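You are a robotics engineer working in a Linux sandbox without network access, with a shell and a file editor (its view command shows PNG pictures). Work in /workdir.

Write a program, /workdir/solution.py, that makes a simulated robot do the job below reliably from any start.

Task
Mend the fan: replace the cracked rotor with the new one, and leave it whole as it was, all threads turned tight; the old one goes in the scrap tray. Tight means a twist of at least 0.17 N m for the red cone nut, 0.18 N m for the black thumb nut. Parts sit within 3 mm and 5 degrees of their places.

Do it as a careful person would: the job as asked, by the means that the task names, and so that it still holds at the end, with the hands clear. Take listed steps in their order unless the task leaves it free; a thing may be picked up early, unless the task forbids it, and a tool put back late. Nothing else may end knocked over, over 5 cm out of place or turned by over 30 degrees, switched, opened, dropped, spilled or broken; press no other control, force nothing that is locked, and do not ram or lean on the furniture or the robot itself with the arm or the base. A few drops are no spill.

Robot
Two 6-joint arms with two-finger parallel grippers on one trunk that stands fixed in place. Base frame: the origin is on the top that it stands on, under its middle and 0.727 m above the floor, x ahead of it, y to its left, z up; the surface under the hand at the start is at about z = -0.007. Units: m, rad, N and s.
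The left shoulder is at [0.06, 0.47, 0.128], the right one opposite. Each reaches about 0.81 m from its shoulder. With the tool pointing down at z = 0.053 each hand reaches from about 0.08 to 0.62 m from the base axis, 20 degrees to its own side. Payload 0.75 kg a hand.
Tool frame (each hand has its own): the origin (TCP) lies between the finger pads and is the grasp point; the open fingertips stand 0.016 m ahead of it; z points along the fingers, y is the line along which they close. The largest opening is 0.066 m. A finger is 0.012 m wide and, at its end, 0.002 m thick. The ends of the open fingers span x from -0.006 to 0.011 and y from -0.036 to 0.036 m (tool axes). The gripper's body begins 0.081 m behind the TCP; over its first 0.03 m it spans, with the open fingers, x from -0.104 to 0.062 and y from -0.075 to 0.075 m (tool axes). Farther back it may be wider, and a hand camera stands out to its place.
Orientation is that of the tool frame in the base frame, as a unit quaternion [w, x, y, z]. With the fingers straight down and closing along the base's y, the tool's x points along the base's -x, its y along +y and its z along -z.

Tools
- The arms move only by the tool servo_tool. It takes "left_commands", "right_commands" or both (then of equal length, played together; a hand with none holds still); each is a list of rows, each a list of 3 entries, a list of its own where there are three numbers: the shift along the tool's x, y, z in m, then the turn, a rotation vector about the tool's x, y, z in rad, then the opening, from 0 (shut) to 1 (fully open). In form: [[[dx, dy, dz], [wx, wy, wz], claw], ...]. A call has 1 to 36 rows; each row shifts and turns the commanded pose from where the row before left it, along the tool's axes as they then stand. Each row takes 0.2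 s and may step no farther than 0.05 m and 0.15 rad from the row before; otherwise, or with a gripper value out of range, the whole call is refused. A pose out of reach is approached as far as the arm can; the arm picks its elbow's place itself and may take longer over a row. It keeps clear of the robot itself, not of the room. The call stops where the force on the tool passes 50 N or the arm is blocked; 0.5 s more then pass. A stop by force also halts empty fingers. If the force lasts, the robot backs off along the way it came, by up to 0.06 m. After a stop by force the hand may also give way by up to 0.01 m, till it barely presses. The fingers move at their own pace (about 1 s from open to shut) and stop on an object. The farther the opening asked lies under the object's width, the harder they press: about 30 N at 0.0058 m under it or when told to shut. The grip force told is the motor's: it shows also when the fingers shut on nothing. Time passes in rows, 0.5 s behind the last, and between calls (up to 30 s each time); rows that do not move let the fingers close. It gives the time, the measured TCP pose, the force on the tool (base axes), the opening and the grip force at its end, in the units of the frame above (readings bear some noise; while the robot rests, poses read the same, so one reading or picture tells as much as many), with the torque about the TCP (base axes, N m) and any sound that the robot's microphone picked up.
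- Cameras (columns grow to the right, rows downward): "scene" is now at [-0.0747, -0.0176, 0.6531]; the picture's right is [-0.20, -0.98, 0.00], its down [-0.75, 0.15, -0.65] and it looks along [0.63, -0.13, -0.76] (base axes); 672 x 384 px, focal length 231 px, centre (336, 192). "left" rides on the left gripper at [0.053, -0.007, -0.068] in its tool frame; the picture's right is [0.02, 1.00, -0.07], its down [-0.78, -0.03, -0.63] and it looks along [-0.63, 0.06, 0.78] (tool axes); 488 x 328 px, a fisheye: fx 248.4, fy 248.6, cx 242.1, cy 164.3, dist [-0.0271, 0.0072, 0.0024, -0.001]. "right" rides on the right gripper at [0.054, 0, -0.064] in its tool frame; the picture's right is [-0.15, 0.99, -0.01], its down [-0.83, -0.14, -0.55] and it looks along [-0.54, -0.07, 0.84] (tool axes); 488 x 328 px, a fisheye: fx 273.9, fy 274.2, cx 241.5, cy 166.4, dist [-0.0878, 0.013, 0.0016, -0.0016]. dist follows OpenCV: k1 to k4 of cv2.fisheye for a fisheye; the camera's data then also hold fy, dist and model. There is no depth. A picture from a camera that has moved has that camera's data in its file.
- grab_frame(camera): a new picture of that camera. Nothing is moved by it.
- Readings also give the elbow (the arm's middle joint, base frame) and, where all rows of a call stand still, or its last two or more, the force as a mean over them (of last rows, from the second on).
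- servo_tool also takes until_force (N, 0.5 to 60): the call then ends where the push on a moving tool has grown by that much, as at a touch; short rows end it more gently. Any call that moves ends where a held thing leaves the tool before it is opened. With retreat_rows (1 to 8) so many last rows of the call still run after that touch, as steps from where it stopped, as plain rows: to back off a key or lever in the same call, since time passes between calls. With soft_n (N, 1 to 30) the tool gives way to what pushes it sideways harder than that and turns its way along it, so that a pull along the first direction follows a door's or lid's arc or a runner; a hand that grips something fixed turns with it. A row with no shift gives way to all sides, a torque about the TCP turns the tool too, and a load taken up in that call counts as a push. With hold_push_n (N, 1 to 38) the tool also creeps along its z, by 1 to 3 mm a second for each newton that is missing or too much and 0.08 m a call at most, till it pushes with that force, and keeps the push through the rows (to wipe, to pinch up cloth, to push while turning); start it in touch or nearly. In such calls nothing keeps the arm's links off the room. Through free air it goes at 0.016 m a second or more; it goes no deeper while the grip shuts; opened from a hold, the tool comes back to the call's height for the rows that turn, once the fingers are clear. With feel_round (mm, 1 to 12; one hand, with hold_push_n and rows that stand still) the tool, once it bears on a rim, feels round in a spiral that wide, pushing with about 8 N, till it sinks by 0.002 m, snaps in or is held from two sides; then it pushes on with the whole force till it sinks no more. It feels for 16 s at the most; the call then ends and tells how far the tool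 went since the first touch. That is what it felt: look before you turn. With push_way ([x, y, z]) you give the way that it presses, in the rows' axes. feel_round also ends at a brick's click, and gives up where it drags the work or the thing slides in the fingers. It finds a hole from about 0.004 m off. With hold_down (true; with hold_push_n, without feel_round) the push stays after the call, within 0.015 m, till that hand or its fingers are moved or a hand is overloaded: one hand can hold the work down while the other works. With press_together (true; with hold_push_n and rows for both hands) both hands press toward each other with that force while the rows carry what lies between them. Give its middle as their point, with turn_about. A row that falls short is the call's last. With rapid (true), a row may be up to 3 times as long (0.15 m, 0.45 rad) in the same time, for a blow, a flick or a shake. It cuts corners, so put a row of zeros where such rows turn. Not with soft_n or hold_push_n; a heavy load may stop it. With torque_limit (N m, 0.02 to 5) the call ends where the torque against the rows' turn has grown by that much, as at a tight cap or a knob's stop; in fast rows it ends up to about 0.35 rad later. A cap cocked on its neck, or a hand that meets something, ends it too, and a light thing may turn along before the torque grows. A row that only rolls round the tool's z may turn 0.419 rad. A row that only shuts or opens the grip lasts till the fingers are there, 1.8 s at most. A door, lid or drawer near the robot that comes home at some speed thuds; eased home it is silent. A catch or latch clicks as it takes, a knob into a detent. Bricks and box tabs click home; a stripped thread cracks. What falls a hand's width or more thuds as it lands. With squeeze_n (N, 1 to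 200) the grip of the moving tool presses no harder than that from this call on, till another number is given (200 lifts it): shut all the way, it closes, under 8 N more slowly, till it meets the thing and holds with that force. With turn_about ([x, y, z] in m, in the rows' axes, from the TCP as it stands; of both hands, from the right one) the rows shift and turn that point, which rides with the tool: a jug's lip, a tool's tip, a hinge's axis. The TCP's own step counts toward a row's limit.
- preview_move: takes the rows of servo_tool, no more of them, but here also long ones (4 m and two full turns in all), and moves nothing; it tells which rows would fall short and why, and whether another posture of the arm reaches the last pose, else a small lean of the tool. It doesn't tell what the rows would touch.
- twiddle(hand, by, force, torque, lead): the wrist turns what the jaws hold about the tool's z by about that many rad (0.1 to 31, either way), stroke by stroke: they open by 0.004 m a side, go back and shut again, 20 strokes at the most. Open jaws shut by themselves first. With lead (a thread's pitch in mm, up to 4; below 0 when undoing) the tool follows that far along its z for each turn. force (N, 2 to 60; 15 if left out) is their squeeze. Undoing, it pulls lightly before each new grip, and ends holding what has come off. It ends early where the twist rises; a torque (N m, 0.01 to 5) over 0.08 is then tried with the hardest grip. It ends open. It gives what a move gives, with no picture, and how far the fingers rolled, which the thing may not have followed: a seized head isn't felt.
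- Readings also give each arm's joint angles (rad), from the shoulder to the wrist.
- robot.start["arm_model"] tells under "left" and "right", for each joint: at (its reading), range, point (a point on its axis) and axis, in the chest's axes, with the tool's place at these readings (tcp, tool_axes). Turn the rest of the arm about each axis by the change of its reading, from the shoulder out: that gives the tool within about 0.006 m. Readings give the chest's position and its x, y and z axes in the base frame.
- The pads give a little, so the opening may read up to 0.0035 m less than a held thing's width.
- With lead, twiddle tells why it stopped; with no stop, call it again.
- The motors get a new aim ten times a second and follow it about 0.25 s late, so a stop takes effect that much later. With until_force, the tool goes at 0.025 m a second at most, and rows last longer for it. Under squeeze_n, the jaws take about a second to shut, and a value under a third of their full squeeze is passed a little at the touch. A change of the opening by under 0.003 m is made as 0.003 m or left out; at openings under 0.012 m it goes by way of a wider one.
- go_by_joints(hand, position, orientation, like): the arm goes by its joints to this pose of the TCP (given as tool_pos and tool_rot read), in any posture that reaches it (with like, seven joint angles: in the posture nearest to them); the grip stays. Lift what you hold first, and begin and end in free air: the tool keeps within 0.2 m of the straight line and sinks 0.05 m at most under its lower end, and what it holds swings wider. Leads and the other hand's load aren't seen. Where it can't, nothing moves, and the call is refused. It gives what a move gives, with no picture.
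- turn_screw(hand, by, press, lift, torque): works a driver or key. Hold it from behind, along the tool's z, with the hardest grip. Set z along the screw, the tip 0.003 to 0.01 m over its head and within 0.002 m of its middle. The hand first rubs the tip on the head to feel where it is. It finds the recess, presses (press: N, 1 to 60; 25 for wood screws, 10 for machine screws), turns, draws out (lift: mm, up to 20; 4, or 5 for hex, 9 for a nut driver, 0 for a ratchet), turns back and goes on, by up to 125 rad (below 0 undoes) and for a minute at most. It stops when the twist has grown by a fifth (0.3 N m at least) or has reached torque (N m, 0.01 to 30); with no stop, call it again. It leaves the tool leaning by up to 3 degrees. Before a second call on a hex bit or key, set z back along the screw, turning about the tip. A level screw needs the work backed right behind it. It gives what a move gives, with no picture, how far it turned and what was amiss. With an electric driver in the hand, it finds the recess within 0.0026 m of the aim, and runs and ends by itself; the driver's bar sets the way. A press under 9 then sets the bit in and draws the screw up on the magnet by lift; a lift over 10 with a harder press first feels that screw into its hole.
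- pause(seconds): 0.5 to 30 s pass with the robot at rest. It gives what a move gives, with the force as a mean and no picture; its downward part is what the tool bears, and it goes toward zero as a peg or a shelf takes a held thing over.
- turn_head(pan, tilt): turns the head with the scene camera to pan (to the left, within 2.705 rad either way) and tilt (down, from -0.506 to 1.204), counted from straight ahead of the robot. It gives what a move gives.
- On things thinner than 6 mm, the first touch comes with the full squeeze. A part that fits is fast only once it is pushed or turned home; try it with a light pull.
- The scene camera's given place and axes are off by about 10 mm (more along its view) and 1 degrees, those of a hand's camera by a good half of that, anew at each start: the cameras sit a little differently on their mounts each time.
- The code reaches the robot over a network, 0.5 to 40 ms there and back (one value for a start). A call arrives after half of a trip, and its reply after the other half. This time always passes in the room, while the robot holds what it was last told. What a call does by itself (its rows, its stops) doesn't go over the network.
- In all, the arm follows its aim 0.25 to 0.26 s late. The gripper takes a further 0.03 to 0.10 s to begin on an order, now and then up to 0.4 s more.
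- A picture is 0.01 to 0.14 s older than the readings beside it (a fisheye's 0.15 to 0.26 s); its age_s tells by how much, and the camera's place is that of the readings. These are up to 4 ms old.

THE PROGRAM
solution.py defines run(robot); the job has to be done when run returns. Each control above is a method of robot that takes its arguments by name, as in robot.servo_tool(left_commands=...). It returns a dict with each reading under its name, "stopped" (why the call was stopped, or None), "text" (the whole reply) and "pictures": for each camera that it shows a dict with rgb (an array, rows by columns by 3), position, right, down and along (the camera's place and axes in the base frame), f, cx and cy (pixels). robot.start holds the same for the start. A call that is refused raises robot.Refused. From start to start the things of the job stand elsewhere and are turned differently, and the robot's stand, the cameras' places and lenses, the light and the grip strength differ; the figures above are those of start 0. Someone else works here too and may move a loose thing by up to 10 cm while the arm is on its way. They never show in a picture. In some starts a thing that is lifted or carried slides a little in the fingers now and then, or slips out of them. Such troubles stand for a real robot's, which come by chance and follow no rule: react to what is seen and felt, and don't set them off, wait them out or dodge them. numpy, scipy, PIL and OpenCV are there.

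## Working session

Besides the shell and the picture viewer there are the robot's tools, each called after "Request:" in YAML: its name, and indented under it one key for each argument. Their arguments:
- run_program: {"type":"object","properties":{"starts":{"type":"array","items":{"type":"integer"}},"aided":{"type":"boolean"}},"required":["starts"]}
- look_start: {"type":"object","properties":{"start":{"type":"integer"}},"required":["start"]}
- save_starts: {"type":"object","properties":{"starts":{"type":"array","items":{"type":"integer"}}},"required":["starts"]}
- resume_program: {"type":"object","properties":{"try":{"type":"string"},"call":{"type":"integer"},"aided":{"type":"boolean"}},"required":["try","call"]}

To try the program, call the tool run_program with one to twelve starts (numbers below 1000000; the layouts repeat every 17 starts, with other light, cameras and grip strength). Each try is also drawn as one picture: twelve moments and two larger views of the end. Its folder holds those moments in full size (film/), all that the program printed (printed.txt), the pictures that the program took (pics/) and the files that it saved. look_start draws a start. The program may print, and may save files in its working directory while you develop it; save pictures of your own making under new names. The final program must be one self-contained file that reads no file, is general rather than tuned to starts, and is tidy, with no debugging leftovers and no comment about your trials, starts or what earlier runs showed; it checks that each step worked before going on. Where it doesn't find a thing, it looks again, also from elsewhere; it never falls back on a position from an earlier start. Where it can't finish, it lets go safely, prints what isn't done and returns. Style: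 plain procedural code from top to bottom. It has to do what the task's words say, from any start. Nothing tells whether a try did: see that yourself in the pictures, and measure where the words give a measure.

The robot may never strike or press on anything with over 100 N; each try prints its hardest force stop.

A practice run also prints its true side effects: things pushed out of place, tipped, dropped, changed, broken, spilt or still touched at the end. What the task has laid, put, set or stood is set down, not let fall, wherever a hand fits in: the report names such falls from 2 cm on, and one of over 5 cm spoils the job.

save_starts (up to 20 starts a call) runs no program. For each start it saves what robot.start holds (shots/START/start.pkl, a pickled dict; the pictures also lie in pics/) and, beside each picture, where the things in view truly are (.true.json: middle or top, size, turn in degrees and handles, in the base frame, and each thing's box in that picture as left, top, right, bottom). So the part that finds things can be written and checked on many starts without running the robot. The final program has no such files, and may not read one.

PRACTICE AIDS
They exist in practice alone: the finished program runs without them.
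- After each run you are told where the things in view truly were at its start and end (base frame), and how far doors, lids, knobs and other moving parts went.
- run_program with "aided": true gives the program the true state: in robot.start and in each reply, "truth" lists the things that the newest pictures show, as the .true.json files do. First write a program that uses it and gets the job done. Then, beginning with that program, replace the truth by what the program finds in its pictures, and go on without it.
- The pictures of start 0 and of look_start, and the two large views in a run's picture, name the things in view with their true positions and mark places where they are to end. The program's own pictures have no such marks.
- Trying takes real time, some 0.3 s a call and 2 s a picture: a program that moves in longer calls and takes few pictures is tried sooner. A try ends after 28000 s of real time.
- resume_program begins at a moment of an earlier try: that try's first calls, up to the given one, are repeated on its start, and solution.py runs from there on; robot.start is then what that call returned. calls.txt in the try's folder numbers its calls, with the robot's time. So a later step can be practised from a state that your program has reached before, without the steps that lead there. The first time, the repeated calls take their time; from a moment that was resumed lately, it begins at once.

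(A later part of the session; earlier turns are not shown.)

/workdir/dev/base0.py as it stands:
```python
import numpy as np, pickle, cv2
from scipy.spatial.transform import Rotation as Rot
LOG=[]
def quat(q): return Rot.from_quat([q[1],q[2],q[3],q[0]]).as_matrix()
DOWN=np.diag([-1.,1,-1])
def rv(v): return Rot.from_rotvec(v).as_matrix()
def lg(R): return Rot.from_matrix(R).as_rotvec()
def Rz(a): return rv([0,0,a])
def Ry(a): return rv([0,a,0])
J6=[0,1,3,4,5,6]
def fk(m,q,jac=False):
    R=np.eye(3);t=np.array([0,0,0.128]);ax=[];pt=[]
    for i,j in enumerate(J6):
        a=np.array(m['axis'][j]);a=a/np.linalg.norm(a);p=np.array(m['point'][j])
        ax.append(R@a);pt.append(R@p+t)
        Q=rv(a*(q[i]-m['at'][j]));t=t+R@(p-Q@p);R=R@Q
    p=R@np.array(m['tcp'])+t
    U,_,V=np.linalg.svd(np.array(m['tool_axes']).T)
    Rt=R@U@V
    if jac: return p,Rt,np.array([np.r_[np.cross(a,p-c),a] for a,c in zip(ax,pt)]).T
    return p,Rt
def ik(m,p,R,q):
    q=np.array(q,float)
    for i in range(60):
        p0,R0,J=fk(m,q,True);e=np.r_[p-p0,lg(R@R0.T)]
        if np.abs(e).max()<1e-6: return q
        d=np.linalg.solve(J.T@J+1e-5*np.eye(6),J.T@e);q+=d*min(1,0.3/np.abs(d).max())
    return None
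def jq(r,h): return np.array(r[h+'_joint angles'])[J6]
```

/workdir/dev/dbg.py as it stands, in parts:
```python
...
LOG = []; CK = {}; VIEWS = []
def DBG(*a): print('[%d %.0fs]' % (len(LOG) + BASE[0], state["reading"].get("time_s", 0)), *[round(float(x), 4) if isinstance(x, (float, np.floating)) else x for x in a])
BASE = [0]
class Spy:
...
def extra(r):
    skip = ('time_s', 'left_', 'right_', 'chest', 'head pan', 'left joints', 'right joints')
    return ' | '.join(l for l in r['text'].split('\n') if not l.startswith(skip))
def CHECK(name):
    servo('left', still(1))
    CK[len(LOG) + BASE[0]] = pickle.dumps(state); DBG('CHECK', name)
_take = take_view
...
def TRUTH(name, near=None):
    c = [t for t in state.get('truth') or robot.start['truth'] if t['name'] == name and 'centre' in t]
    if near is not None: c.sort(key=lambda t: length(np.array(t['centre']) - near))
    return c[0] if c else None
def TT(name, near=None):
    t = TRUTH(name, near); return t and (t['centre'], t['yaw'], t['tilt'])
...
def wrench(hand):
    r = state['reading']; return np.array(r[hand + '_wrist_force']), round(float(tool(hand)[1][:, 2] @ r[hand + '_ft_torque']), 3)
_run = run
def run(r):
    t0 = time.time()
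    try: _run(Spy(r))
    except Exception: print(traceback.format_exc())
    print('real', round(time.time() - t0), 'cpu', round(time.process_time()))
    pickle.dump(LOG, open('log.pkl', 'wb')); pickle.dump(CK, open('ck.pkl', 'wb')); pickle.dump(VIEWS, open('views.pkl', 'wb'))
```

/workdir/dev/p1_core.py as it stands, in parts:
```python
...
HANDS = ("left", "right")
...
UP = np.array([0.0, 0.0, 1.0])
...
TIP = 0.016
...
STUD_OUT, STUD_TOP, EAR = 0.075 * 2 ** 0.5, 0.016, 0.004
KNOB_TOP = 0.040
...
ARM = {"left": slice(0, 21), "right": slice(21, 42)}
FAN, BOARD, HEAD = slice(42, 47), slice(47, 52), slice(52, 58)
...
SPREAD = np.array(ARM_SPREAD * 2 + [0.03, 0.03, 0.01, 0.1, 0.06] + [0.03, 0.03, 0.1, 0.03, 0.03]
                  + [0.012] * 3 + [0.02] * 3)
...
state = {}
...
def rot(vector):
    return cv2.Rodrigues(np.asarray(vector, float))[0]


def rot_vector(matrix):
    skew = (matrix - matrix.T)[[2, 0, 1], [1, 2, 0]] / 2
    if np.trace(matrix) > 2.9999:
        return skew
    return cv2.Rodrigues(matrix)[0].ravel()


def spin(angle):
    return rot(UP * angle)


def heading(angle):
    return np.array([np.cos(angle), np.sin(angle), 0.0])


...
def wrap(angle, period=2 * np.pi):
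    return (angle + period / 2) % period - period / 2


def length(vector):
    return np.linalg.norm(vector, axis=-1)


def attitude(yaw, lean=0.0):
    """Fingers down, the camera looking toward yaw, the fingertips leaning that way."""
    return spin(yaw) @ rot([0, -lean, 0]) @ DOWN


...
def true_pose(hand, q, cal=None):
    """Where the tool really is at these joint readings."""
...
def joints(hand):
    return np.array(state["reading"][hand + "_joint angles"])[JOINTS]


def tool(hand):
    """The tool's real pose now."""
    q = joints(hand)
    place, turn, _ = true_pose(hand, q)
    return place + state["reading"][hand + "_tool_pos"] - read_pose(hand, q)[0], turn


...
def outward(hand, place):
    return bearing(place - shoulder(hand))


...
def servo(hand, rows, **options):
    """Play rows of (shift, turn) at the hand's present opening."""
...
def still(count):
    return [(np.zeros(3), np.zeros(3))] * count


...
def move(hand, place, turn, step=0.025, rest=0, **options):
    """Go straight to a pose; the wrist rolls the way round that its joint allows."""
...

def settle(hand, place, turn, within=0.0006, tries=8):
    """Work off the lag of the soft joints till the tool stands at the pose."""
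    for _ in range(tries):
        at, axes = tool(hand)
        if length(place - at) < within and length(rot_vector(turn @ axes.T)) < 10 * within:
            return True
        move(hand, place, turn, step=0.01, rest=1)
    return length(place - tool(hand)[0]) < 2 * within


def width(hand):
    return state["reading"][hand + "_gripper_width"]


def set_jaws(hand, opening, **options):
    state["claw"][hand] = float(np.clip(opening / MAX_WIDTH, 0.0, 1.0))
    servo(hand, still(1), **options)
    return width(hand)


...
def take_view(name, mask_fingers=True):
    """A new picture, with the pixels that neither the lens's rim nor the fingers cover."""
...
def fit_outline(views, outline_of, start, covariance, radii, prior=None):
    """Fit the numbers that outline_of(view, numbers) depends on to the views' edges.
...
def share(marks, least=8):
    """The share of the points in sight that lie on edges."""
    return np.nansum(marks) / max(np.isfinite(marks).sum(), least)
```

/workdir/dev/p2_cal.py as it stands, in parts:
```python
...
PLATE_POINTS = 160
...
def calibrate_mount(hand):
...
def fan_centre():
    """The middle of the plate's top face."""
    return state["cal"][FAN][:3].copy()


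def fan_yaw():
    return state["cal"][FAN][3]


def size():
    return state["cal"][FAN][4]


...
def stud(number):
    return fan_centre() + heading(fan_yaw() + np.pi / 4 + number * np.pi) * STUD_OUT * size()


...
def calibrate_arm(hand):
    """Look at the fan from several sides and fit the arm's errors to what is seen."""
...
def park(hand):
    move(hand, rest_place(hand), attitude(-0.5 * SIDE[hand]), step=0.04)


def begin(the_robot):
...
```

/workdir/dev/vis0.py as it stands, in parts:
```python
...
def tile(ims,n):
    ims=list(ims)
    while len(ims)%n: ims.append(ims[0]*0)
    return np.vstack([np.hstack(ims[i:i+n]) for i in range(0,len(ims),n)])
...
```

```bash
cd /workdir/dev; cat > x2.py <<'E'
def run(r):
    begin(r)
    h='left';p=np.array([0.33,0.1,0.16]);R=attitude(outward(h,p));out=heading(outward(h,p));lat=np.cross(UP,out);B=np.array([out,lat,UP])
    park('right')
    move(h,p+UP*0.04,R);move(h,p,R,step=0.01)
    q0=joints(h);p0=tool(h)[0];res=[]
    def show(n): print(n,np.round(B@(tool(h)[0]-p0)*1e3,1),np.round((joints(h)-q0)*1e3).astype(int),np.round(B@wrench(h)[0],1))
    for i in range(3): servo(h,still(1));show('rest')
    for name,d in(('out',out),('lat',lat)):
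        for s in(1,1,1,-1,-1,-1,-1,1):
            v=R.T@d*s*0.001;servo(h,[(v,np.cross(UP,v)/0.2)]);show('wrist %s %d'%(name,s))
    for name,d in(('out',out),('lat',lat),('up',UP*2)):
        for s in(1,1,1,1,1,-1,-1,-1,-1,-1):
            v=R.T@d*s*0.0015;servo(h,[(v,v*0)]);show('cart %s %d'%(name,s))
E
cat p1_core.py p2_cal.py x2.py dbg.py > ../solution.py
```

```text
(no output)
```

Request:
run_program:
  starts: [0,3,5]

```text
start 0: the program ran to its end; ended at 44 s after 52 calls; force stops 0; side effects: none; picture: runs/006_start0/film.png
truly, at the start (base frame, m): exhaust fan frame middle [0.306, 0.158, 0.043], turned -99.0 degrees; new rotor middle [0.219, -0.091, 0.013], turned -8.0 degrees; wire guard middle [0.306, 0.158, 0.087], turned -99.0 degrees; red cone nut middle [0.306, 0.158, 0.066], turned -99.0 degrees; black thumb nut middle [0.246, 0.24, 0.079], turned -99.0 degrees; black thumb nut middle [0.366, 0.076, 0.079], turned -99.0 degrees; cracked rotor middle [0.306, 0.155, 0.044], turned -99.0 degrees; scrap tray top [0.377, -0.228, 0.006], turned 101.0 degrees; fan repair board middle [0.325, 0.07, -0.002], turned -89.0 degrees; scrap tray middle [0.377, -0.228, 0.012], turned -79.0 degrees; exhaust fan leaflet middle [0.596, 0.085, 0.119], turned -88.0 degrees
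truly, at the end (base frame, m): exhaust fan frame middle [0.306, 0.158, 0.043], turned -99.0 degrees; new rotor middle [0.219, -0.091, 0.013], turned -8.0 degrees; wire guard middle [0.306, 0.158, 0.087], turned -99.0 degrees; red cone nut middle [0.306, 0.158, 0.066], turned -99.0 degrees; black thumb nut middle [0.246, 0.24, 0.079], turned -99.0 degrees; black thumb nut middle [0.366, 0.076, 0.079], turned -99.0 degrees; cracked rotor middle [0.306, 0.155, 0.044], turned -99.0 degrees; scrap tray top [0.377, -0.228, 0.006], turned 101.0 degrees; fan repair board middle [0.325, 0.07, -0.002], turned -89.0 degrees; exhaust fan leaflet middle [0.596, 0.085, 0.119], turned -88.0 degrees; scrap tray middle [0.377, -0.228, 0.012], turned -79.0 degrees; small teal t-shirt middle [0.169, -0.692, 0.028], its own corners (two of the hem, then the upper outer ends) [[0.095, -0.688, -0.005], [0.16, -0.684, -0.005], [0.223, -0.78, -0.006], [0.112, -0.607, -0.006]], the middle of its top edge [0.259, -0.711, -0.005], 21% lying open
.5] [  0   2  11 -11  -6  -2] [-1.   0.3 -0.1]
wrist lat 1 [-1.4  1.9 -4.5] [  0   2  11 -11  -7  -2] [1.1 1.2 1.4]
wrist lat -1 [-1.3  1.9 -4.5] [  0   2  11 -11  -7  -2] [-2.2  0.7 -0.1]
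wrist lat -1 [-2.   0.5 -4.5] [ 0  2 11 -6 -6 -2] [-3.1 -0.2 -2.2]
wrist lat -1 [-2.  -0.2 -4.5] [ 2  3 11 -6 -4  0] [-1.6  0.2 -0.3]
wrist lat -1 [-2.5 -1.2 -4.5] [ 2  2 11  0 -2  0] [-3.2 -0.  -0.6]
wrist lat 1 [-3.  -1.  -4.4] [ 2  2 11  0  1  0] [-6.6 -0.1 -0.4]
cart out 1 [-2.8 -1.  -4. ] [2 3 9 0 3 0] [-7.4 -0.5 -2.4]
cart out 1 [-1.5 -1.2 -5.2] [2 9 4 0 3 0] [-6.6 -0.6 -2.1]
cart out 1 [ 0.1 -1.1 -4.9] [ 2 16 -7  0  7  0] [-7.1  0.2 -1.8]
cart out 1 [ 2.2 -1.  -4.4] [  2  21 -19   0  12   0] [-6.9  0.8 -2.2]
cart out 1 [ 3.6 -1.  -5.2] [  2  26 -24   0  12   0] [-6.8 -0.8 -2.3]
cart out -1 [ 3.6 -1.  -5.2] [  2  28 -24   0  12   0] [-5.5 -0.1 -1. ]
cart out -1 [ 4.  -1.  -5.2] [  2  28 -24   0  10   0] [3.3 0.3 1.9]
cart out -1 [ 3.  -1.  -7.4] [  2  28 -17   0   8   0] [5.5 0.8 1.2]
cart out -1 [ 1.8 -1.2 -9.2] [  2  28 -10   0   5   0] [ 6.6 -0.8  0.8]
cart out -1 [  0.3  -1.2 -11.8] [ 2 26 -1  0  1  0] [ 9.4 -0.7 -0.4]
cart lat 1 [  0.2  -1.3 -11.7] [ 2 24  0  0  0  0] [ 7.  -1.5  0.7]
cart lat 1 [ -0.2  -1.2 -12.1] [ 2 24  2  0  0  0] [ 4.8 -0.7 -1.2]
cart lat 1 [  0.   -0.3 -11.7] [ 0 24  2  0  0 -4] [ 6.8 -1.1  1.2]
cart lat 1 [ -0.1   0.8 -11.9] [-1 24  2  0  1 -6] [ 4.1 -0.3 -0.5]
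cart lat 1 [ -0.6   3.1 -11.9] [-7 24  2  0  1 -9] [ 2.8 -1.3 -0.9]
cart lat -1 [ -0.6   3.1 -11.9] [-7 24  2  0  1 -9] [ 7.5 -0.  -0.1]
cart lat -1 [ -0.6   3.1 -11.9] [-7 24  2  0  1 -9] [6.7 0.5 0.4]
cart lat -1 [ -0.4   3.  -12.3] [-7 24  4  0  0 -9] [ 8.  -0.1  0.8]
cart lat -1 [ -0.6   2.4 -11.9] [-5 22  4  0  0 -9] [ 6.   1.7 -0.4]
cart lat -1 [ -0.4   1.7 -11.7] [-3 22  4  0  0 -7] [7.3 1.  1. ]
cart up 1 [ -1.6   0.8 -11.7] [-1 22  4  0  7 -6] [ 2.5  0.9 -0.9]
cart up 1 [ -3.    0.7 -10.7] [-1 22  2  0 15 -6] [ 0.6 -0.5 -3.2]
cart up 1 [-2.6  0.5 -7.4] [-1 21 -8  0 26 -6] [ 0.8  0.6 -3.5]
cart up 1 [-2.3  0.4 -4.5] [ -1  21 -19   0  34  -6] [-0.2  0.1 -2.6]
cart up 1 [-3.3  0.4 -2.3] [ -1  19 -21   0  41  -6] [-0.   0.1 -3.5]
cart up -1 [-2.8  0.4 -2.3] [ -1  19 -21   0  38  -6] [ 3.2  0.4 -1.9]
cart up -1 [-1.   0.6 -2.5] [ -1  19 -21   0  29  -6] [4.6 0.2 0.6]
cart up -1 [ 0.   0.7 -3.1] [ -1  19 -17   0  20  -6] [6.2 0.7 1.9]
cart up -1 [ 0.7 -0.1 -5.6] [  0  19 -10   0  10  -4] [5.9 0.4 1. ]
cart up -1 [-0.1 -0.1 -8.9] [ 0 19  0  0  1 -4] [6.  0.3 1.5]
real 36 cpu 0

start 3: the program ran to its end; ended at 42 s after 52 calls; force stops 0; side effects: none; picture: runs/006_start3/film.png
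truly, at the start (base frame, m): exhaust fan frame middle [0.348, 0.062, 0.043], turned -92.0 degrees; new rotor middle [0.183, -0.158, 0.01], turned -153.0 degrees; wire guard middle [0.348, 0.062, 0.092], turned -92.0 degrees; red cone nut middle [0.348, 0.062, 0.069], turned -92.0 degrees; black thumb nut middle [0.273, 0.143, 0.083], turned -92.0 degrees; black thumb nut middle [0.424, -0.018, 0.083], turned -92.0 degrees; cracked rotor middle [0.349, 0.06, 0.045], turned -92.0 degrees; scrap tray top [0.396, -0.248, 0.004], turned -97.0 degrees; fan repair board middle [0.364, 0.051, -0.005], turned -96.0 degrees; scrap tray middle [0.396, -0.248, 0.011], turned 83.0 degrees; exhaust fan leaflet middle [0.641, 0.032, 0.114], turned -98.0 degrees
truly, at the end (base frame, m): exhaust fan frame middle [0.348, 0.062, 0.043], turned -92.0 degrees; new rotor middle [0.183, -0.158, 0.01], turned -153.0 degrees; wire guard middle [0.348, 0.062, 0.092], turned -92.0 degrees; red cone nut middle [0.348, 0.062, 0.069], turned -92.0 degrees; black thumb nut middle [0.273, 0.143, 0.083], turned -92.0 degrees; black thumb nut middle [0.424, -0.018, 0.083], turned -92.0 degrees; cracked rotor middle [0.349, 0.06, 0.045], turned -92.0 degrees; scrap tray top [0.396, -0.248, 0.004], turned -97.0 degrees; fan repair board middle [0.364, 0.051, -0.005], turned -96.0 degrees; scrap tray middle [0.396, -0.248, 0.011], turned 83.0 degrees; exhaust fan leaflet middle [0.641, 0.032, 0.114], turned -98.0 degrees
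7  3 -1 -5 -3] [0.9 0.2 0.9]
wrist lat 1 [-0.8  1.6 -4.6] [ 0  7  3 -8  0 -3] [-1.9 -0.1 -0.8]
wrist lat -1 [-0.8  1.6 -4.6] [ 0  7  3 -8  0 -3] [-1.3  0.2 -0.3]
wrist lat -1 [-0.2  1.  -4.7] [ 0  7  3 -5 -3 -3] [2.4 0.5 1.3]
wrist lat -1 [-0.7 -0.2 -4.8] [ 0  7  3  2 -2 -3] [-1.3  0.1 -1.1]
wrist lat -1 [-0.3 -1.3 -4.7] [ 0  7  3  5 -3 -3] [3.8 1.  2.9]
wrist lat 1 [-0.2 -1.3 -4.7] [ 0  7  3  5 -3 -3] [3.5 0.2 1.9]
cart out 1 [-0.2 -1.3 -4.7] [ 0  7  3  5 -3 -3] [-4.5  0.6 -1.3]
cart out 1 [ 0.  -1.1 -5.3] [ 0  9  2  5 -2 -3] [-7.7  0.5 -1.8]
cart out 1 [ 1.5 -1.1 -4.6] [ 0 14 -7  5  2 -3] [-7.1 -0.3 -3.4]
cart out 1 [ 3.1 -1.2 -5.5] [  0  21 -14   5   4  -3] [-8.9 -1.  -1.9]
cart out 1 [ 4.5 -1.  -5.5] [  0  26 -23   5   7  -3] [-8.2  0.9 -1.8]
cart out -1 [ 4.5 -1.  -5.5] [  0  26 -23   5   7  -3] [-5.   0.7 -0.5]
cart out -1 [ 4.9 -1.1 -5.5] [  0  26 -23   5   5  -3] [ 3.5 -0.1  2. ]
cart out -1 [ 4.2 -0.9 -7.5] [  0  26 -17   5   4  -3] [ 6.3 -0.2  1.6]
cart out -1 [  2.3  -1.3 -11.1] [ 0 26 -5  5 -2 -3] [7.3 0.3 2.1]
cart out -1 [  1.1  -1.  -11.7] [ 0 25  0  5 -3 -3] [8.7 0.6 0.7]
cart lat 1 [  1.   -1.1 -11.8] [ 0 25  2  5 -3 -3] [ 5.8 -0.3  0.4]
cart lat 1 [  0.9  -1.1 -11.8] [ 0 25  2  5 -3 -3] [ 8.1 -0.1  1.5]
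cart lat 1 [  0.8  -0.6 -11.8] [-2 25  2  5 -3 -7] [ 7.  -0.6  0.9]
cart lat 1 [  0.8   2.1 -11.9] [ -7  25   2   5  -3 -10] [ 5.4  0.4 -0.2]
cart lat 1 [  0.8   2.8 -11.9] [ -9  25   2   5  -3 -12] [ 7.2 -0.   0.3]
cart lat -1 [  0.8   2.8 -11.9] [ -9  25   2   5  -3 -12] [ 6.9 -0.6  0.8]
cart lat -1 [  0.8   2.8 -11.9] [ -9  25   2   5  -3 -12] [ 5.  -0.2  0.3]
cart lat -1 [  0.8   2.8 -11.9] [ -9  25   2   5  -3 -12] [6.2 0.3 0.1]
cart lat -1 [  0.8   2.5 -11.9] [ -9  25   2   5  -3 -12] [8.3 0.1 1.1]
cart lat -1 [  0.9   0.9 -11.9] [-4 25  2  5 -3 -9] [ 7.8 -0.1  1.5]
cart up 1 [ -0.2   0.4 -11.8] [-4 25  2  5  2 -7] [ 3.2  0.4 -1.9]
cart up 1 [ -2.    0.3 -11.1] [-4 23  2  5 11 -7] [ 0.8  0.1 -2.2]
cart up 1 [-1.5  0.6 -7.9] [-4 23 -9  5 19 -7] [ 0.4  0.6 -1.9]
cart up 1 [-2.5  0.5 -5.1] [ -4  19 -14   5  30  -7] [ 0.1  0.  -3.2]
cart up 1 [-1.5  0.3 -1.7] [ -4  19 -26   5  38  -7] [-0.1  0.6 -2.9]
cart up -1 [-0.8  0.2 -1.7] [ -4  19 -26   5  35  -7] [5.4 0.5 0.2]
cart up -1 [ 0.5  0.4 -2.6] [ -4  19 -23   5  24  -7] [9.1 0.6 1.3]
cart up -1 [ 0.8  0.3 -5.1] [ -4  19 -14   5  14  -7] [8.2 0.7 1.1]
cart up -1 [ 0.7  0.2 -7.3] [-4 19 -7  5  5 -7] [7.1 0.4 0.9]
cart up -1 [ 0.7  0.4 -9.6] [-4 19  2  5 -3 -7] [7.2 0.8 1.1]
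real 32 cpu 0

start 5: the program ran to its end; ended at 42 s after 52 calls; force stops 0; side effects: none; picture: runs/006_start5/film.png
truly, at the start (base frame, m): exhaust fan frame middle [0.359, 0.03, 0.047], turned -71.0 degrees; new rotor middle [0.235, -0.236, 0.016], turned -9.0 degrees; wire guard middle [0.359, 0.03, 0.093], turned -71.0 degrees; red cone nut middle [0.359, 0.03, 0.071], turned -71.0 degrees; black thumb nut middle [0.266, 0.077, 0.085], turned -71.0 degrees; black thumb nut middle [0.453, -0.017, 0.085], turned -71.0 degrees; cracked rotor middle [0.361, 0.027, 0.048], turned -71.0 degrees; scrap tray top [0.405, -0.339, 0.009], turned 91.0 degrees; fan repair board middle [0.327, -0.045, 0.0], turned -87.0 degrees; scrap tray middle [0.405, -0.339, 0.016], turned -89.0 degrees; exhaust fan leaflet middle [0.607, 0.002, 0.125], turned -85.0 degrees
truly, at the end (base frame, m): exhaust fan frame middle [0.359, 0.03, 0.047], turned -71.0 degrees; new rotor middle [0.235, -0.236, 0.016], turned -9.0 degrees; wire guard middle [0.359, 0.03, 0.093], turned -71.0 degrees; red cone nut middle [0.359, 0.03, 0.071], turned -71.0 degrees; black thumb nut middle [0.266, 0.077, 0.085], turned -71.0 degrees; black thumb nut middle [0.453, -0.017, 0.085], turned -71.0 degrees; cracked rotor middle [0.361, 0.027, 0.048], turned -71.0 degrees; scrap tray top [0.405, -0.339, 0.009], turned 91.0 degrees; fan repair board middle [0.327, -0.045, 0.0], turned -87.0 degrees; scrap tray middle [0.405, -0.339, 0.016], turned -89.0 degrees; exhaust fan leaflet middle [0.607, 0.002, 0.125], turned -85.0 degrees
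 -0.8] [ 0  0  4 -7  0  0] [1.9 0.2 1. ]
wrist lat 1 [-0.4  3.4 -0.6] [  0   0   4 -17  -2   0] [ 3.6 -0.9  1.3]
wrist lat -1 [-0.7  2.8 -0.6] [  0   0   4 -15   0   0] [-0.5 -0.3 -0.7]
wrist lat -1 [-1.   1.5 -0.5] [ 0  0  4 -8  2 -2] [ 0.3 -1.2  1.4]
wrist lat -1 [-0.9  1.4 -0.5] [ 0  0  4 -5  2 -2] [-0.9  0.3  1. ]
wrist lat -1 [-0.7 -0.1 -0.4] [ 0  0  4  2  0 -2] [ 0.1 -0.2  0.7]
wrist lat 1 [-0.4 -0.3 -0.4] [ 0  0  4  2 -2 -2] [ 2.6 -1.2  1.2]
cart out 1 [-0.5 -0.3 -0.4] [ 0  0  4  2 -2 -2] [-3.5 -0.4 -0.4]
cart out 1 [ 0.  -0.1 -0.1] [ 0  0  0  2  2 -2] [-7.2 -0.3 -2.3]
cart out 1 [ 1.1 -0.   0.2] [ 0  5 -6  2  5 -2] [-6.9 -0.4 -2.1]
cart out 1 [ 3.5 -0.2  0.4] [ -2  12 -20   2   9  -2] [-6.8 -0.7 -1.7]
cart out 1 [ 4.  -0.2 -0.3] [ -2  15 -22   2   9  -2] [-6.9 -0.  -1.9]
cart out -1 [ 4.6 -0.1 -0.1] [ -2  15 -26   2   9  -2] [-3.8  0.4 -0.3]
cart out -1 [ 4.7 -0.1 -1. ] [  0  17 -22   2   5  -2] [ 5.1 -0.5  2.3]
cart out -1 [ 3.4 -0.  -3.1] [  0  17 -15   2   3  -2] [ 5.1 -0.6  1.9]
cart out -1 [ 2.  -0.2 -5.7] [ 0 17 -6  2  2 -2] [7.1 0.3 1.6]
cart out -1 [ 0.8 -0.1 -6.8] [ 0 15  0  2 -2 -2] [ 8.1 -0.7  0.7]
cart lat 1 [ 0.2  1.2 -6.5] [-4 12  2  2 -2 -5] [ 6.4 -0.5  0.6]
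cart lat 1 [-0.   2.1 -6.4] [-6 12  4  2 -2 -7] [ 3.1 -0.7 -0.8]
cart lat 1 [ 0.   4.1 -6.7] [-11  12   4   2  -4 -11] [6.3 0.3 1.6]
cart lat 1 [ 0.2  5.3 -6.5] [-12  12   4   2  -4 -12] [ 8.1 -1.   1.9]
cart lat 1 [ 0.   7.2 -7.1] [-18  12   7   2  -5 -18] [ 8.  -0.4 -0.1]
cart lat -1 [ 0.   7.2 -7.2] [-18  12   7   2  -5 -18] [6.9 0.8 1.3]
cart lat -1 [ 0.   7.2 -7.2] [-18  12   7   2  -5 -18] [ 5.6  1.1 -0.4]
cart lat -1 [ 0.   7.2 -7.2] [-16  12   6   2  -5 -18] [6.9 0.6 0.9]
cart lat -1 [-0.   5.6 -7.1] [-14  12   6   2  -5 -16] [5.7 1.3 0.5]
cart lat -1 [-0.1  3.9 -6.9] [ -9  12   7   2  -5 -11] [8.1 0.6 0.7]
cart up 1 [-1.6  3.7 -7.1] [-9 10  7  2  3 -9] [ 0.8  0.1 -3.9]
cart up 1 [-1.9  3.2 -5. ] [-7 10  0  2 12 -9] [-0.4  0.9 -4. ]
cart up 1 [-2.1  3.2 -3.2] [-7 10 -6  2 19 -9] [-0.1  0.2 -3.5]
cart up 1 [-2.4  3.3 -0.4] [ -7  10 -13   2  29  -9] [ 0.2  0.1 -2.8]
cart up 1 [-2.2  3.1  3.1] [ -7   8 -24   2  40  -9] [ 0.2 -0.2 -3.3]
cart up -1 [-1.1  3.1  5.2] [ -7   5 -24   2  33  -9] [7.4 0.1 1.2]
cart up -1 [-0.6  3.1  3.6] [ -7   5 -19   2  26  -9] [8.  0.8 0.9]
cart up -1 [-0.3  3.   2. ] [ -7   5 -13   2  17  -9] [ 6.6 -0.4  1.4]
cart up -1 [-0.3  3.2 -0.8] [-7  5 -3  2  7 -9] [6.2 0.  1.3]
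cart up -1 [-0.5  3.2 -3.5] [-7  5  4  2 -2 -9] [6.8 0.9 1.3]
real 34 cpu 0
```

```bash
cd /workdir; paste <(cat runs/006_start0/printed.txt | tr -s ' ') <(cut -d'[' -f2,3 runs/006_start3/printed.txt| tr -s ' ') | head -20
```

```text
rest [ 0.1 -0.1 -0.5] [ 0 0 0 0 -2 0] [ 0.9 -0.4 1.9]	-0. 0.1 -0.8] [ 0 0 2 0 -2 0] 
rest [ 0.1 -0.1 -0.5] [ 0 0 0 0 -2 0] [ 0.7 -0.1 2.2]	-0. 0.1 -0.8] [ 0 0 2 0 -2 0] 
rest [ 0.1 -0.1 -0.5] [ 0 0 0 0 -2 0] [ 1.2 -0.2 1.7]	-0. 0.1 -0.8] [ 0 0 2 0 -2 0] 
wrist out 1 [ 0.1 -0.1 -0.5] [ 0 0 0 0 -2 0] [0.8 0.6 1.7]	-0.2 0.1 -1.4] [ 0 2 2 0 -2 0] 
wrist out 1 [ 1.5 0. -3.3] [ 0 2 7 0 -16 0] [3.4 0.2 1.5]	 1.6 -0.5 -2.8] [ 0 4 3 4 -12 -3] 
wrist out 1 [ 1.4 -0. -3.3] [ 0 2 7 0 -16 0] [-2.8 0.1 0.2]	 1.7 -0.7 -4.4] [ 0 7 3 4 -12 -3] 
wrist out -1 [ 1.3 0.3 -4.1] [ 0 2 11 0 -20 0] [2.7 0.1 2.3]	 1.7 -0.7 -4.6] [ 0 7 3 4 -12 -3] 
wrist out -1 [-0.1 -0.1 -4.3] [ 0 2 11 0 -13 0] [-1.1 -0. 0.5]	 1.7 -0.7 -4.6] [ 0 7 3 4 -12 -3] 
wrist out -1 [-1.6 -0. -4.2] [ 0 2 11 0 -6 0] [-1. 0.6 0.5]	 0.5 -0.9 -4.6] [ 0 7 3 4 -7 -3] 
wrist out -1 [-2.9 0. -4.5] [ 0 2 11 0 0 0] [-1.2 -0.8 0.7]	-0.8 -0.9 -4.7] [ 0 7 3 4 0 -3] 
wrist out 1 [-2.7 0. -4.5] [ 0 2 11 0 -2 0] [-0.2 0.2 -0.3]	-1.1 -1. -4.7] [ 0 7 3 5 2 -3] 
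wrist lat 1 [-2.7 0.1 -4.5] [ 0 2 11 0 -2 0] [-1. 0.3 0.8]	 0.2 0.2 -4.5] [ 0 7 3 -1 -5 -3] 
wrist lat 1 [-1.6 1.8 -4.5] [ 0 2 11 -11 -6 -2] [-1. 0.3 -0.1]	 0.2 0.2 -4.5] [ 0 7 3 -1 -5 -3] 
wrist lat 1 [-1.4 1.9 -4.5] [ 0 2 11 -11 -7 -2] [1.1 1.2 1.4]	-0.8 1.6 -4.6] [ 0 7 3 -8 0 -3] 
wrist lat -1 [-1.3 1.9 -4.5] [ 0 2 11 -11 -7 -2] [-2.2 0.7 -0.1]	-0.8 1.6 -4.6] [ 0 7 3 -8 0 -3] 
wrist lat -1 [-2. 0.5 -4.5] [ 0 2 11 -6 -6 -2] [-3.1 -0.2 -2.2]	-0.2 1. -4.7] [ 0 7 3 -5 -3 -3] 
wrist lat -1 [-2. -0.2 -4.5] [ 2 3 11 -6 -4 0] [-1.6 0.2 -0.3]	-0.7 -0.2 -4.8] [ 0 7 3 2 -2 -3] 
wrist lat -1 [-2.5 -1.2 -4.5] [ 2 2 11 0 -2 0] [-3.2 -0. -0.6]	-0.3 -1.3 -4.7] [ 0 7 3 5 -3 -3] 
wrist lat 1 [-3. -1. -4.4] [ 2 2 11 0 1 0] [-6.6 -0.1 -0.4]	-0.2 -1.3 -4.7] [ 0 7 3 5 -3 -3] 
cart out 1 [-2.8 -1. -4. ] [2 3 9 0 3 0] [-7.4 -0.5 -2.4]	-0.2 -1.3 -4.7] [ 0 7 3 5 -3 -3] 
```

```bash
cd /workdir/dev; python3 - <<'E'
s=open('dbg.py').read()
s=s.replace("for x in a])\nBASE","for x in a], file=OUT, flush=True)\nOUT = open('dbg.txt', 'w')\nBASE")
s=s.replace("print('real', round(time.time() - t0), 'cpu', round(time.process_time()))","DBG('real', round(time.time() - t0), 'cpu', round(time.process_time()))")
s=s.replace("return np.array(r[hand + '_wrist_force']), round(float(tool(hand)[1][:, 2] @ r[hand + '_ft_torque']), 3)","return 'F%s T%.2f' % (r[hand + '_wrist_force'], tool(hand)[1][:, 2] @ r[hand + '_ft_torque'])")
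s=s.replace("servo('left', still(1))\n    CK","CK")
s+='''def MM(v): return np.round(np.array(v) * 1e3, 1)
'''
open('dbg.py','w').write(s)
s=open('p1_core.py').read()
a=s.index('def settle');b=s.index('def width')
s=s[:a]+'''def settle(hand, place, turn, within=0.0007, height=0.002, tries=7):
    """Work off the lag of the soft joints till the tool stands at the pose."""
    for _ in range(tries):
        at, axes = tool(hand)
        miss = place - at
        if abs(miss[2]) < height:
            miss[2] *= 0.3
            if length(miss[:2]) < within:
                break
        move(hand, at + miss, rot(0.5 * rot_vector(turn @ axes.T)) @ axes, step=0.01)


def lower(hand, place, turn, **tolerances):
    """Come down on a place from above."""
    for above in (0.012, 0.005):
        if tool(hand)[0][2] > place[2] + above + 0.004:
            move(hand, place + UP * above, turn, step=0.008)
    move(hand, place + UP * 0.001, turn, step=0.005)
    settle(hand, place, turn, **tolerances)


'''+s[b:]
open('p1_core.py','w').write(s)
E
cat > p3.py <<'E'
def track_fan(hand, shift=0.002, swing=0.02):
    """Measure anew where the fan stands and where the hand is. Returns the view, or None."""
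    view, drift = take_view(hand), np.zeros(len(SPREAD))
    drift[FAN] = shift, shift, 0.0, swing, 0.0
    drift[ARM[hand]][9:12] = 0.0005
    covariance = state["covariance"] + np.diag(drift ** 2)
    radii = (20, 12, 8, 5, 3, 2) if shift > 0.003 else (8, 5, 3, 2)
    cal, covariance, marks = fit_outline([view], bench_outline, state["cal"], covariance, radii)
    DBG("track", hand, share(marks[0][:PLATE_POINTS]), np.nansum(marks[0][:PLATE_POINTS]), share(marks[0][PLATE_POINTS:]), MM(cal[FAN] - state["cal"][FAN]), MM(true_pose(hand, view["joints"], cal)[0] - true_pose(hand, view["joints"])[0]))
    if share(marks[0][:PLATE_POINTS], 20) < 0.5:
        return None
    state["cal"], state["covariance"] = cal, covariance
    return view


def roll(hand, angle, advance=0.0, step=0.4, **options):
    count = int(abs(angle) / step) + 1
    return servo(hand, [(UP * advance / count, UP * angle / count)] * count, **options)


def hold_fan():
    hand = "right"
    corner = min((fan_yaw() - np.pi / 4, fan_yaw() + 3 * np.pi / 4), key=np.sin)
    spot = fan_centre() + heading(corner) * 0.1 * size()
    turn = attitude(outward(hand, spot), 0.9) @ spin(np.pi / 2)
    place = spot - turn[:, 2] * TIP
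    state["claw"][hand] = 0.0
    move(hand, place + UP * 0.09 - heading(outward(hand, spot)) * 0.04, turn)
    move(hand, place + UP * 0.03, turn)
    lower(hand, place + UP * 0.003, turn, within=0.002)
    DBG("hold", MM(tool(hand)[0] - place), wrench(hand), joints(hand))
    r = servo(hand, still(10), hold_push_n=6, hold_down=True, push_way=list(turn.T @ -UP))
    DBG("held", MM(tool(hand)[0] - place), wrench(hand), extra(r))


E
cat > x3.py <<'E'
def run(r):
    begin(r)
    f=TRUTH('exhaust fan frame');b=TRUTH('fan repair board')
    state['cal'][FAN]=[f['centre'][0]+.01,f['centre'][1]-.01,0.073,np.radians(f['yaw']+1),1]
    state['cal'][BOARD]=[b['centre'][0]+.01,b['centre'][1]-.01,np.radians(b['yaw']+90),b['size'][1]/2-.006,b['size'][0]/2-.006]
    for h in HANDS: calibrate_mount(h)
    calibrate_arm('right');park('right');calibrate_arm('left')
    h='left'
    goal=np.array([0.31,0.02,fan_centre()[2]]);swing=wrap(np.radians(25-45)-fan_yaw(),np.pi)
    up=UP*(KNOB_TOP*size()+0.003);R=attitude(outward(h,goal)-swing/2)
    set_jaws(h,0.05);move(h,fan_centre()+up+UP*0.045,R,rest=2);track_fan(h)
    lower(h,fan_centre()+up,R,within=0.0012);DBG('knob',MM(tool(h)[0]-fan_centre()-up),set_jaws(h,0))
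    a,A=tool(h)
    move(h,goal+up,spin(swing)@R,step=0.01);DBG(MM(tool(h)[0]-goal-up),wrench(h));settle(h,goal+up,spin(swing)@R,within=0.003)
    b,B=tool(h);state['cal'][FAN]+=np.r_[(b-a)[:2],0,rot_vector(B@A.T)[2],0]
    set_jaws(h,0.05);move(h,goal+up+UP*0.06,spin(swing)@R,rest=2);track_fan(h,0.005,0.1);DBG(TT('exhaust fan frame'),state['cal'][FAN])
    CHECK('moved')
    hold_fan()
    n=min((0,1),key=lambda i:stud(i)[0])
    up=UP*(EAR*size()+0.004+TIP);R=attitude(outward(h,stud(n)))
    set_jaws(h,0.04);move(h,stud(n)+up+UP*0.04,R,rest=2);track_fan(h);DBG(TT('exhaust fan frame'));take_view('scene')
    p=stud(n)+up
    lower(h,p,R);take_view(h);DBG(MM(tool(h)[0]-p),TT('black thumb nut',p))
    CHECK('at nut')
    r=roll(h,2.5);DBG(MM(tool(h)[0]-p),extra(r))
    for i in range(10):
        w=set_jaws(h,0);DBG('shut',w,MM(tool(h)[0]-p),wrench(h))
        if i==0:
            for j in range(4): roll(h,-0.1);DBG(joints(h)[5],wrench(h))
        r=roll(h,-4.6 if i==0 else -5,-0.0012);take_view(h);DBG('turned',MM(tool(h)[0]-p),wrench(h),extra(r),TT('black thumb nut',p),TT('exhaust fan frame'))
        r=servo(h,[(-UP*0.007,UP*0)]*2);DBG('pull',MM(tool(h)[0]-p),wrench(h),extra(r));take_view(h);DBG(TT('black thumb nut',p),TT('exhaust fan frame'))
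        if TT('black thumb nut',p)[0][2]>fan_centre()[2]+0.024*size(): break
        servo(h,[(UP*0.007,UP*0)]*2)
        set_jaws(h,0.036);r=roll(h,5);DBG('back',MM(tool(h)[0]-p),wrench(h),extra(r))
    move(h,tool(h)[0]+UP*0.03,tool(h)[1],rest=2);take_view(h);DBG(TT('black thumb nut',p))
    CHECK('nut off')
E
cat p1_core.py p2_cal.py p3.py x3.py dbg.py > ../solution.py
```

```text
(no output)
```

Request:
run_program:
  starts: [9]
  aided: true

```text
start 9: the program ran to its end; ended at 180 s after 147 calls; force stops 0; side effects: vent frame is still touched; vent nut0 is still touched; picture: runs/007_start9/film.png
truly, at the start (base frame, m): exhaust fan frame middle [0.352, 0.068, 0.043], turned -34.0 degrees; new rotor middle [0.172, -0.177, 0.014], turned -88.0 degrees; wire guard middle [0.352, 0.068, 0.087], turned -34.0 degrees; red cone nut middle [0.352, 0.068, 0.067], turned -34.0 degrees; black thumb nut middle [0.253, 0.048, 0.08], turned -34.0 degrees; black thumb nut middle [0.451, 0.088, 0.08], turned -34.0 degrees; cracked rotor middle [0.354, 0.067, 0.044], turned -34.0 degrees; scrap tray top [0.359, -0.265, 0.006], turned 80.0 degrees; scrap tray middle [0.359, -0.265, 0.013], turned -100.0 degrees; fan repair board middle [0.313, 0.024, -0.002], turned -88.0 degrees; exhaust fan leaflet middle [0.594, 0.144, 0.12], turned -85.0 degrees
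truly, at the end (base frame, m): exhaust fan frame middle [0.297, 0.015, 0.043], turned -29.0 degrees; new rotor middle [0.172, -0.177, 0.014], turned -88.0 degrees; wire guard middle [0.297, 0.015, 0.087], turned -29.0 degrees; red cone nut middle [0.297, 0.015, 0.067], turned -29.0 degrees; black thumb nut middle [0.198, -0.011, 0.121], turned 27.0 degrees; black thumb nut middle [0.394, 0.042, 0.08], turned -29.0 degrees; cracked rotor middle [0.299, 0.015, 0.044], turned -29.0 degrees; fan repair board middle [0.312, 0.025, -0.002], turned -88.0 degrees; scrap tray middle [0.359, -0.265, 0.013], turned -100.0 degrees; exhaust fan leaflet middle [0.594, 0.144, 0.12], turned -85.0 degrees
```

```bash
cd /workdir; cat $(ls -d runs/* | tail -1)/dbg.txt | tr -s ' '
```

```text
[7 7s] mount left 0.975 [-5.8439 2.6029 5.6829 -8.652 2.3558 -2.6944]
[14 14s] mount right 0.97 [ 5.8216 -1.7836 -7.8532 -1.3492 -3.7061 3.9049]
[24 28s] arm right [(0.89, 1.0), (0.82, 0.97), (0.92, 1.0), (0.91, 1.0), (0.9, 0.91)] [-0.5034 -0.075 0.1093 2.0363 0.8184 -2.2441] [ 0.3468 0.0708 0.0682 -0.5838 0.9565] [0.0097 0.0059 0.0038 0.0178 0.0043]
[35 48s] arm left [(0.92, 0.82), (0.9, 1.0), (0.8, 1.0), (0.93, 0.73), (0.91, 0.88)] [ 0.5661 -0.0899 0.1894 -1.5262 -0.4427 2.4471] [ 0.3511 0.069 0.069 -0.5906 0.9545] [0.0028 0.0026 0.0025 0.0057 0.003 ]
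[38 54s] track left 0.8228 65.0 0.7241 [ 0.2 -0.1 -0.1 -1.7 -0.2] [ 0.2 -0. -0.3]
[42 58s] knob [-1.1 -0.1 -0.2] 0.0291
[43 60s] [24.2 20.7 -0.7] F[-1.5, 16.2, 1.2] T0.22
[53 68s] track left 0.8831 68.0 0.7 [ -3.2 1. -0.1 -108.1 0.5] [ 0.6 0.3 -0.2]
[53 68s] ([0.295, 0.015, 0.043], -28.0, 0) [ 0.2943 0.0163 0.0687 -0.4941 0.9548]
[53 68s] CHECK moved
[59 77s] hold [ 1.5 -1.2 3.3] F[1.5, -0.9, 2.6] T0.04 [ 1.002 0.117 2.251 0.005 -0.148 1.574]
[60 80s] held [2.7 1.2 1.2] F[0.0, -1.2, 7.7] T-0.07 
[63 83s] track left 0.8387 26.0 0.4576 [ 1.1 -0.8 -0. -1.9 0.2] [ 0.4 -0.1 0. ]
[63 83s] ([0.295, 0.015, 0.043], -28.0, 0)
[71 88s] [-0.3 0. -0.4] ([0.198, -0.015, 0.08], -28.0, 0)
[71 88s] CHECK at nut
[72 89s] [-0.4 2.3 -1.5] 
[73 90s] shut 0.0227 [-1.9 1.1 -1.6] F[-1.3, 1.0, 1.5] T-0.07
[74 91s] -2.459 F[0.1, -1.2, 2.2] T0.31
[75 92s] -2.361 F[0.5, -0.7, 1.2] T0.28
[76 93s] -2.258 F[0.7, -2.0, 2.4] T0.17
[77 93s] -2.15 F[-0.9, -1.2, 0.6] T0.11
[79 96s] turned [ 0.3 3. -1.2] F[0.2, 3.0, 5.1] T0.09 ([0.198, -0.013, 0.08], -103.0, 0) ([0.295, 0.015, 0.043], -29.0, 0)
[80 97s] pull [1.7 6.9 1.5] F[-0.7, 8.1, -9.5] T0.05 
[81 97s] ([0.199, -0.009, 0.083], -102.0, 1) ([0.297, 0.017, 0.044], -30.0, 1)
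[84 102s] back [ 0.1 2.4 -1.7] F[-0.4, 2.8, -0.5] T-0.07 
[85 104s] shut 0.0224 [-0.7 1.1 -1.7] F[1.5, -1.9, -0.2] T-0.04
[87 107s] turned [-0.2 1.4 -1.3] F[0.3, -1.4, 1.7] T0.12 ([0.198, -0.013, 0.081], -177.0, 0) ([0.295, 0.015, 0.043], -29.0, 0)
[88 108s] pull [2.2 8.2 1.8] F[-0.6, 8.6, -10.0] T0.11 
[89 108s] ([0.2, -0.006, 0.084], -176.0, 1) ([0.298, 0.018, 0.045], -32.0, 1)
[92 113s] back [ 0.9 2.1 -2.9] F[1.1, -3.0, -0.3] T-0.07 
[93 114s] shut 0.0226 [ 0.6 2. -2.9] F[1.3, -2.8, 0.7] T-0.05
[95 117s] turned [ 0.1 2.1 -2.3] F[0.8, -1.8, 0.9] T0.07 ([0.198, -0.012, 0.082], 108.0, 0) ([0.296, 0.016, 0.043], -29.0, 0)
[96 118s] pull [2.5 7.6 0.8] F[-0.6, 6.9, -11.1] T0.08 
[97 118s] ([0.201, -0.006, 0.085], 108.0, 1) ([0.299, 0.018, 0.045], -32.0, 1)
[100 123s] back [-0.9 2.9 -2.1] F[-1.4, 3.8, -1.8] T-0.05 
[101 124s] shut 0.0226 [-0.9 3.8 -2.2] F[-1.0, 4.6, -0.3] T-0.04
[103 127s] turned [ 1. 4.7 -1.7] F[-1.2, 2.7, 3.2] T0.13 ([0.199, -0.011, 0.083], 34.0, 0) ([0.296, 0.016, 0.043], -30.0, 0)
[104 128s] pull [3.2 7.6 2.2] F[-0.6, 7.2, -9.8] T0.09 
[105 128s] ([0.201, -0.008, 0.086], 35.0, 1) ([0.299, 0.017, 0.045], -31.0, 2)
[108 133s] back [ 0.4 2.1 -1.2] F[0.1, -1.3, -0.1] T-0.06 
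[109 134s] shut 0.0223 [-0.1 2. -1.2] F[0.9, -2.1, 0.4] T-0.07
[111 137s] turned [ 0.5 2.3 -0.5] F[0.3, -2.5, 2.7] T0.08 ([0.199, -0.012, 0.083], -40.0, 0) ([0.296, 0.015, 0.043], -29.0, 0)
[112 138s] pull [3.4 7.9 3.6] F[-0.5, 8.6, -10.8] T0.09 
[113 138s] ([0.202, -0.006, 0.087], -39.0, 2) ([0.299, 0.017, 0.045], -32.0, 2)
[116 143s] back [-0.2 1.6 0.8] F[0.8, -1.0, 0.6] T-0.06 
[117 144s] shut 0.0227 [-0. 2.5 0.6] F[0.1, -0.7, -0.3] T-0.04
[119 147s] turned [0.8 2.7 1.2] F[1.1, -4.5, 3.8] T0.06 ([0.199, -0.012, 0.084], -113.0, 0) ([0.296, 0.015, 0.043], -29.0, 0)
[120 148s] pull [2.9 7.5 3.7] F[0.0, 5.6, -10.0] T0.06 
[121 148s] ([0.201, -0.007, 0.087], -112.0, 1) ([0.299, 0.017, 0.044], -32.0, 1)
[124 153s] back [0.6 3. 0.1] F[0.7, -3.8, 0.1] T-0.05 
[125 154s] shut 0.0224 [0.2 3.9 0. ] F[-0.6, 3.6, -0.3] T-0.06
[127 157s] turned [1.3 4.1 1. ] F[0.8, -0.1, 1.2] T0.12 ([0.199, -0.01, 0.085], 173.0, 0) ([0.297, 0.016, 0.043], -30.0, 0)
[128 158s] pull [4.5 8.4 6.3] F[0.2, 8.1, -12.1] T0.06 
[129 158s] ([0.202, -0.006, 0.09], 173.0, 2) ([0.3, 0.017, 0.046], -32.0, 2)
[132 163s] back [-0.4 2. 1.7] F[0.9, -4.0, -0.3] T-0.08 
[133 164s] shut 0.0224 [-0.2 3. 1.6] F[0.3, 0.2, 0.7] T-0.05
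[135 167s] turned [1. 3.5 2.2] F[1.9, -1.6, 2.3] T0.12 ([0.199, -0.012, 0.086], 99.0, 0) ([0.297, 0.015, 0.043], -30.0, 0)
[136 168s] pull [3.3 7.8 5.7] F[0.5, 6.7, -11.0] T0.13 
[137 168s] ([0.201, -0.007, 0.089], 100.0, 1) ([0.299, 0.017, 0.045], -32.0, 1)
[140 173s] back [-0.1 2.9 3.1] F[0.5, -3.0, -0.7] T-0.03 
[141 174s] shut 0.0227 [-0. 2.8 2.9] F[1.7, -5.6, 2.1] T-0.02
[143 177s] turned [0.7 3.3 3.5] F[0.3, 2.5, 0.4] T0.06 ([0.199, -0.012, 0.086], 26.0, 1) ([0.297, 0.015, 0.043], -29.0, 0)
[144 178s] pull [ 0.5 3.6 12.1] F[-1.0, 1.9, -2.6] T0.09 
[145 178s] ([0.198, -0.011, 0.095], 27.0, 1) ([0.297, 0.015, 0.043], -29.0, 0)
[147 180s] ([0.198, -0.011, 0.121], 27.0, 1)
[147 180s] CHECK nut off
[147 180s] real 398 cpu 7
```

```bash
cd /workdir/dev; cat > show.py <<'E'
import sys,pickle,cv2,numpy as np
from vis0 import tile
V=pickle.load(open(f'../runs/{sys.argv[1]}/views.pkl','rb'))
print([(v['n'],v['name'][0]) for v,_,_ in V]) if len(sys.argv)<3 else 0
ims=[]
for n in sys.argv[2:]:
    v=min(V,key=lambda x:abs(x[0]['n']-int(n)))[0];im=v['rgb'][...,::-1]
    im=im[20:348,92:580] if v['name']=='scene' else im[::-1,::-1]
    im=(255*(im/255.)**0.75).astype(np.uint8).copy();cv2.putText(im,str(v['n']),(5,20),0,.6,(0,255,255),2);ims.append(im)
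if ims: cv2.imwrite('../pics/a.png',tile(ims,min(len(ims),3 if len(ims) in(3,5,6,9) else 4)))
E
python3 show.py 007_start9 53 63 64 71 143 147
```

```text
(no output)
```

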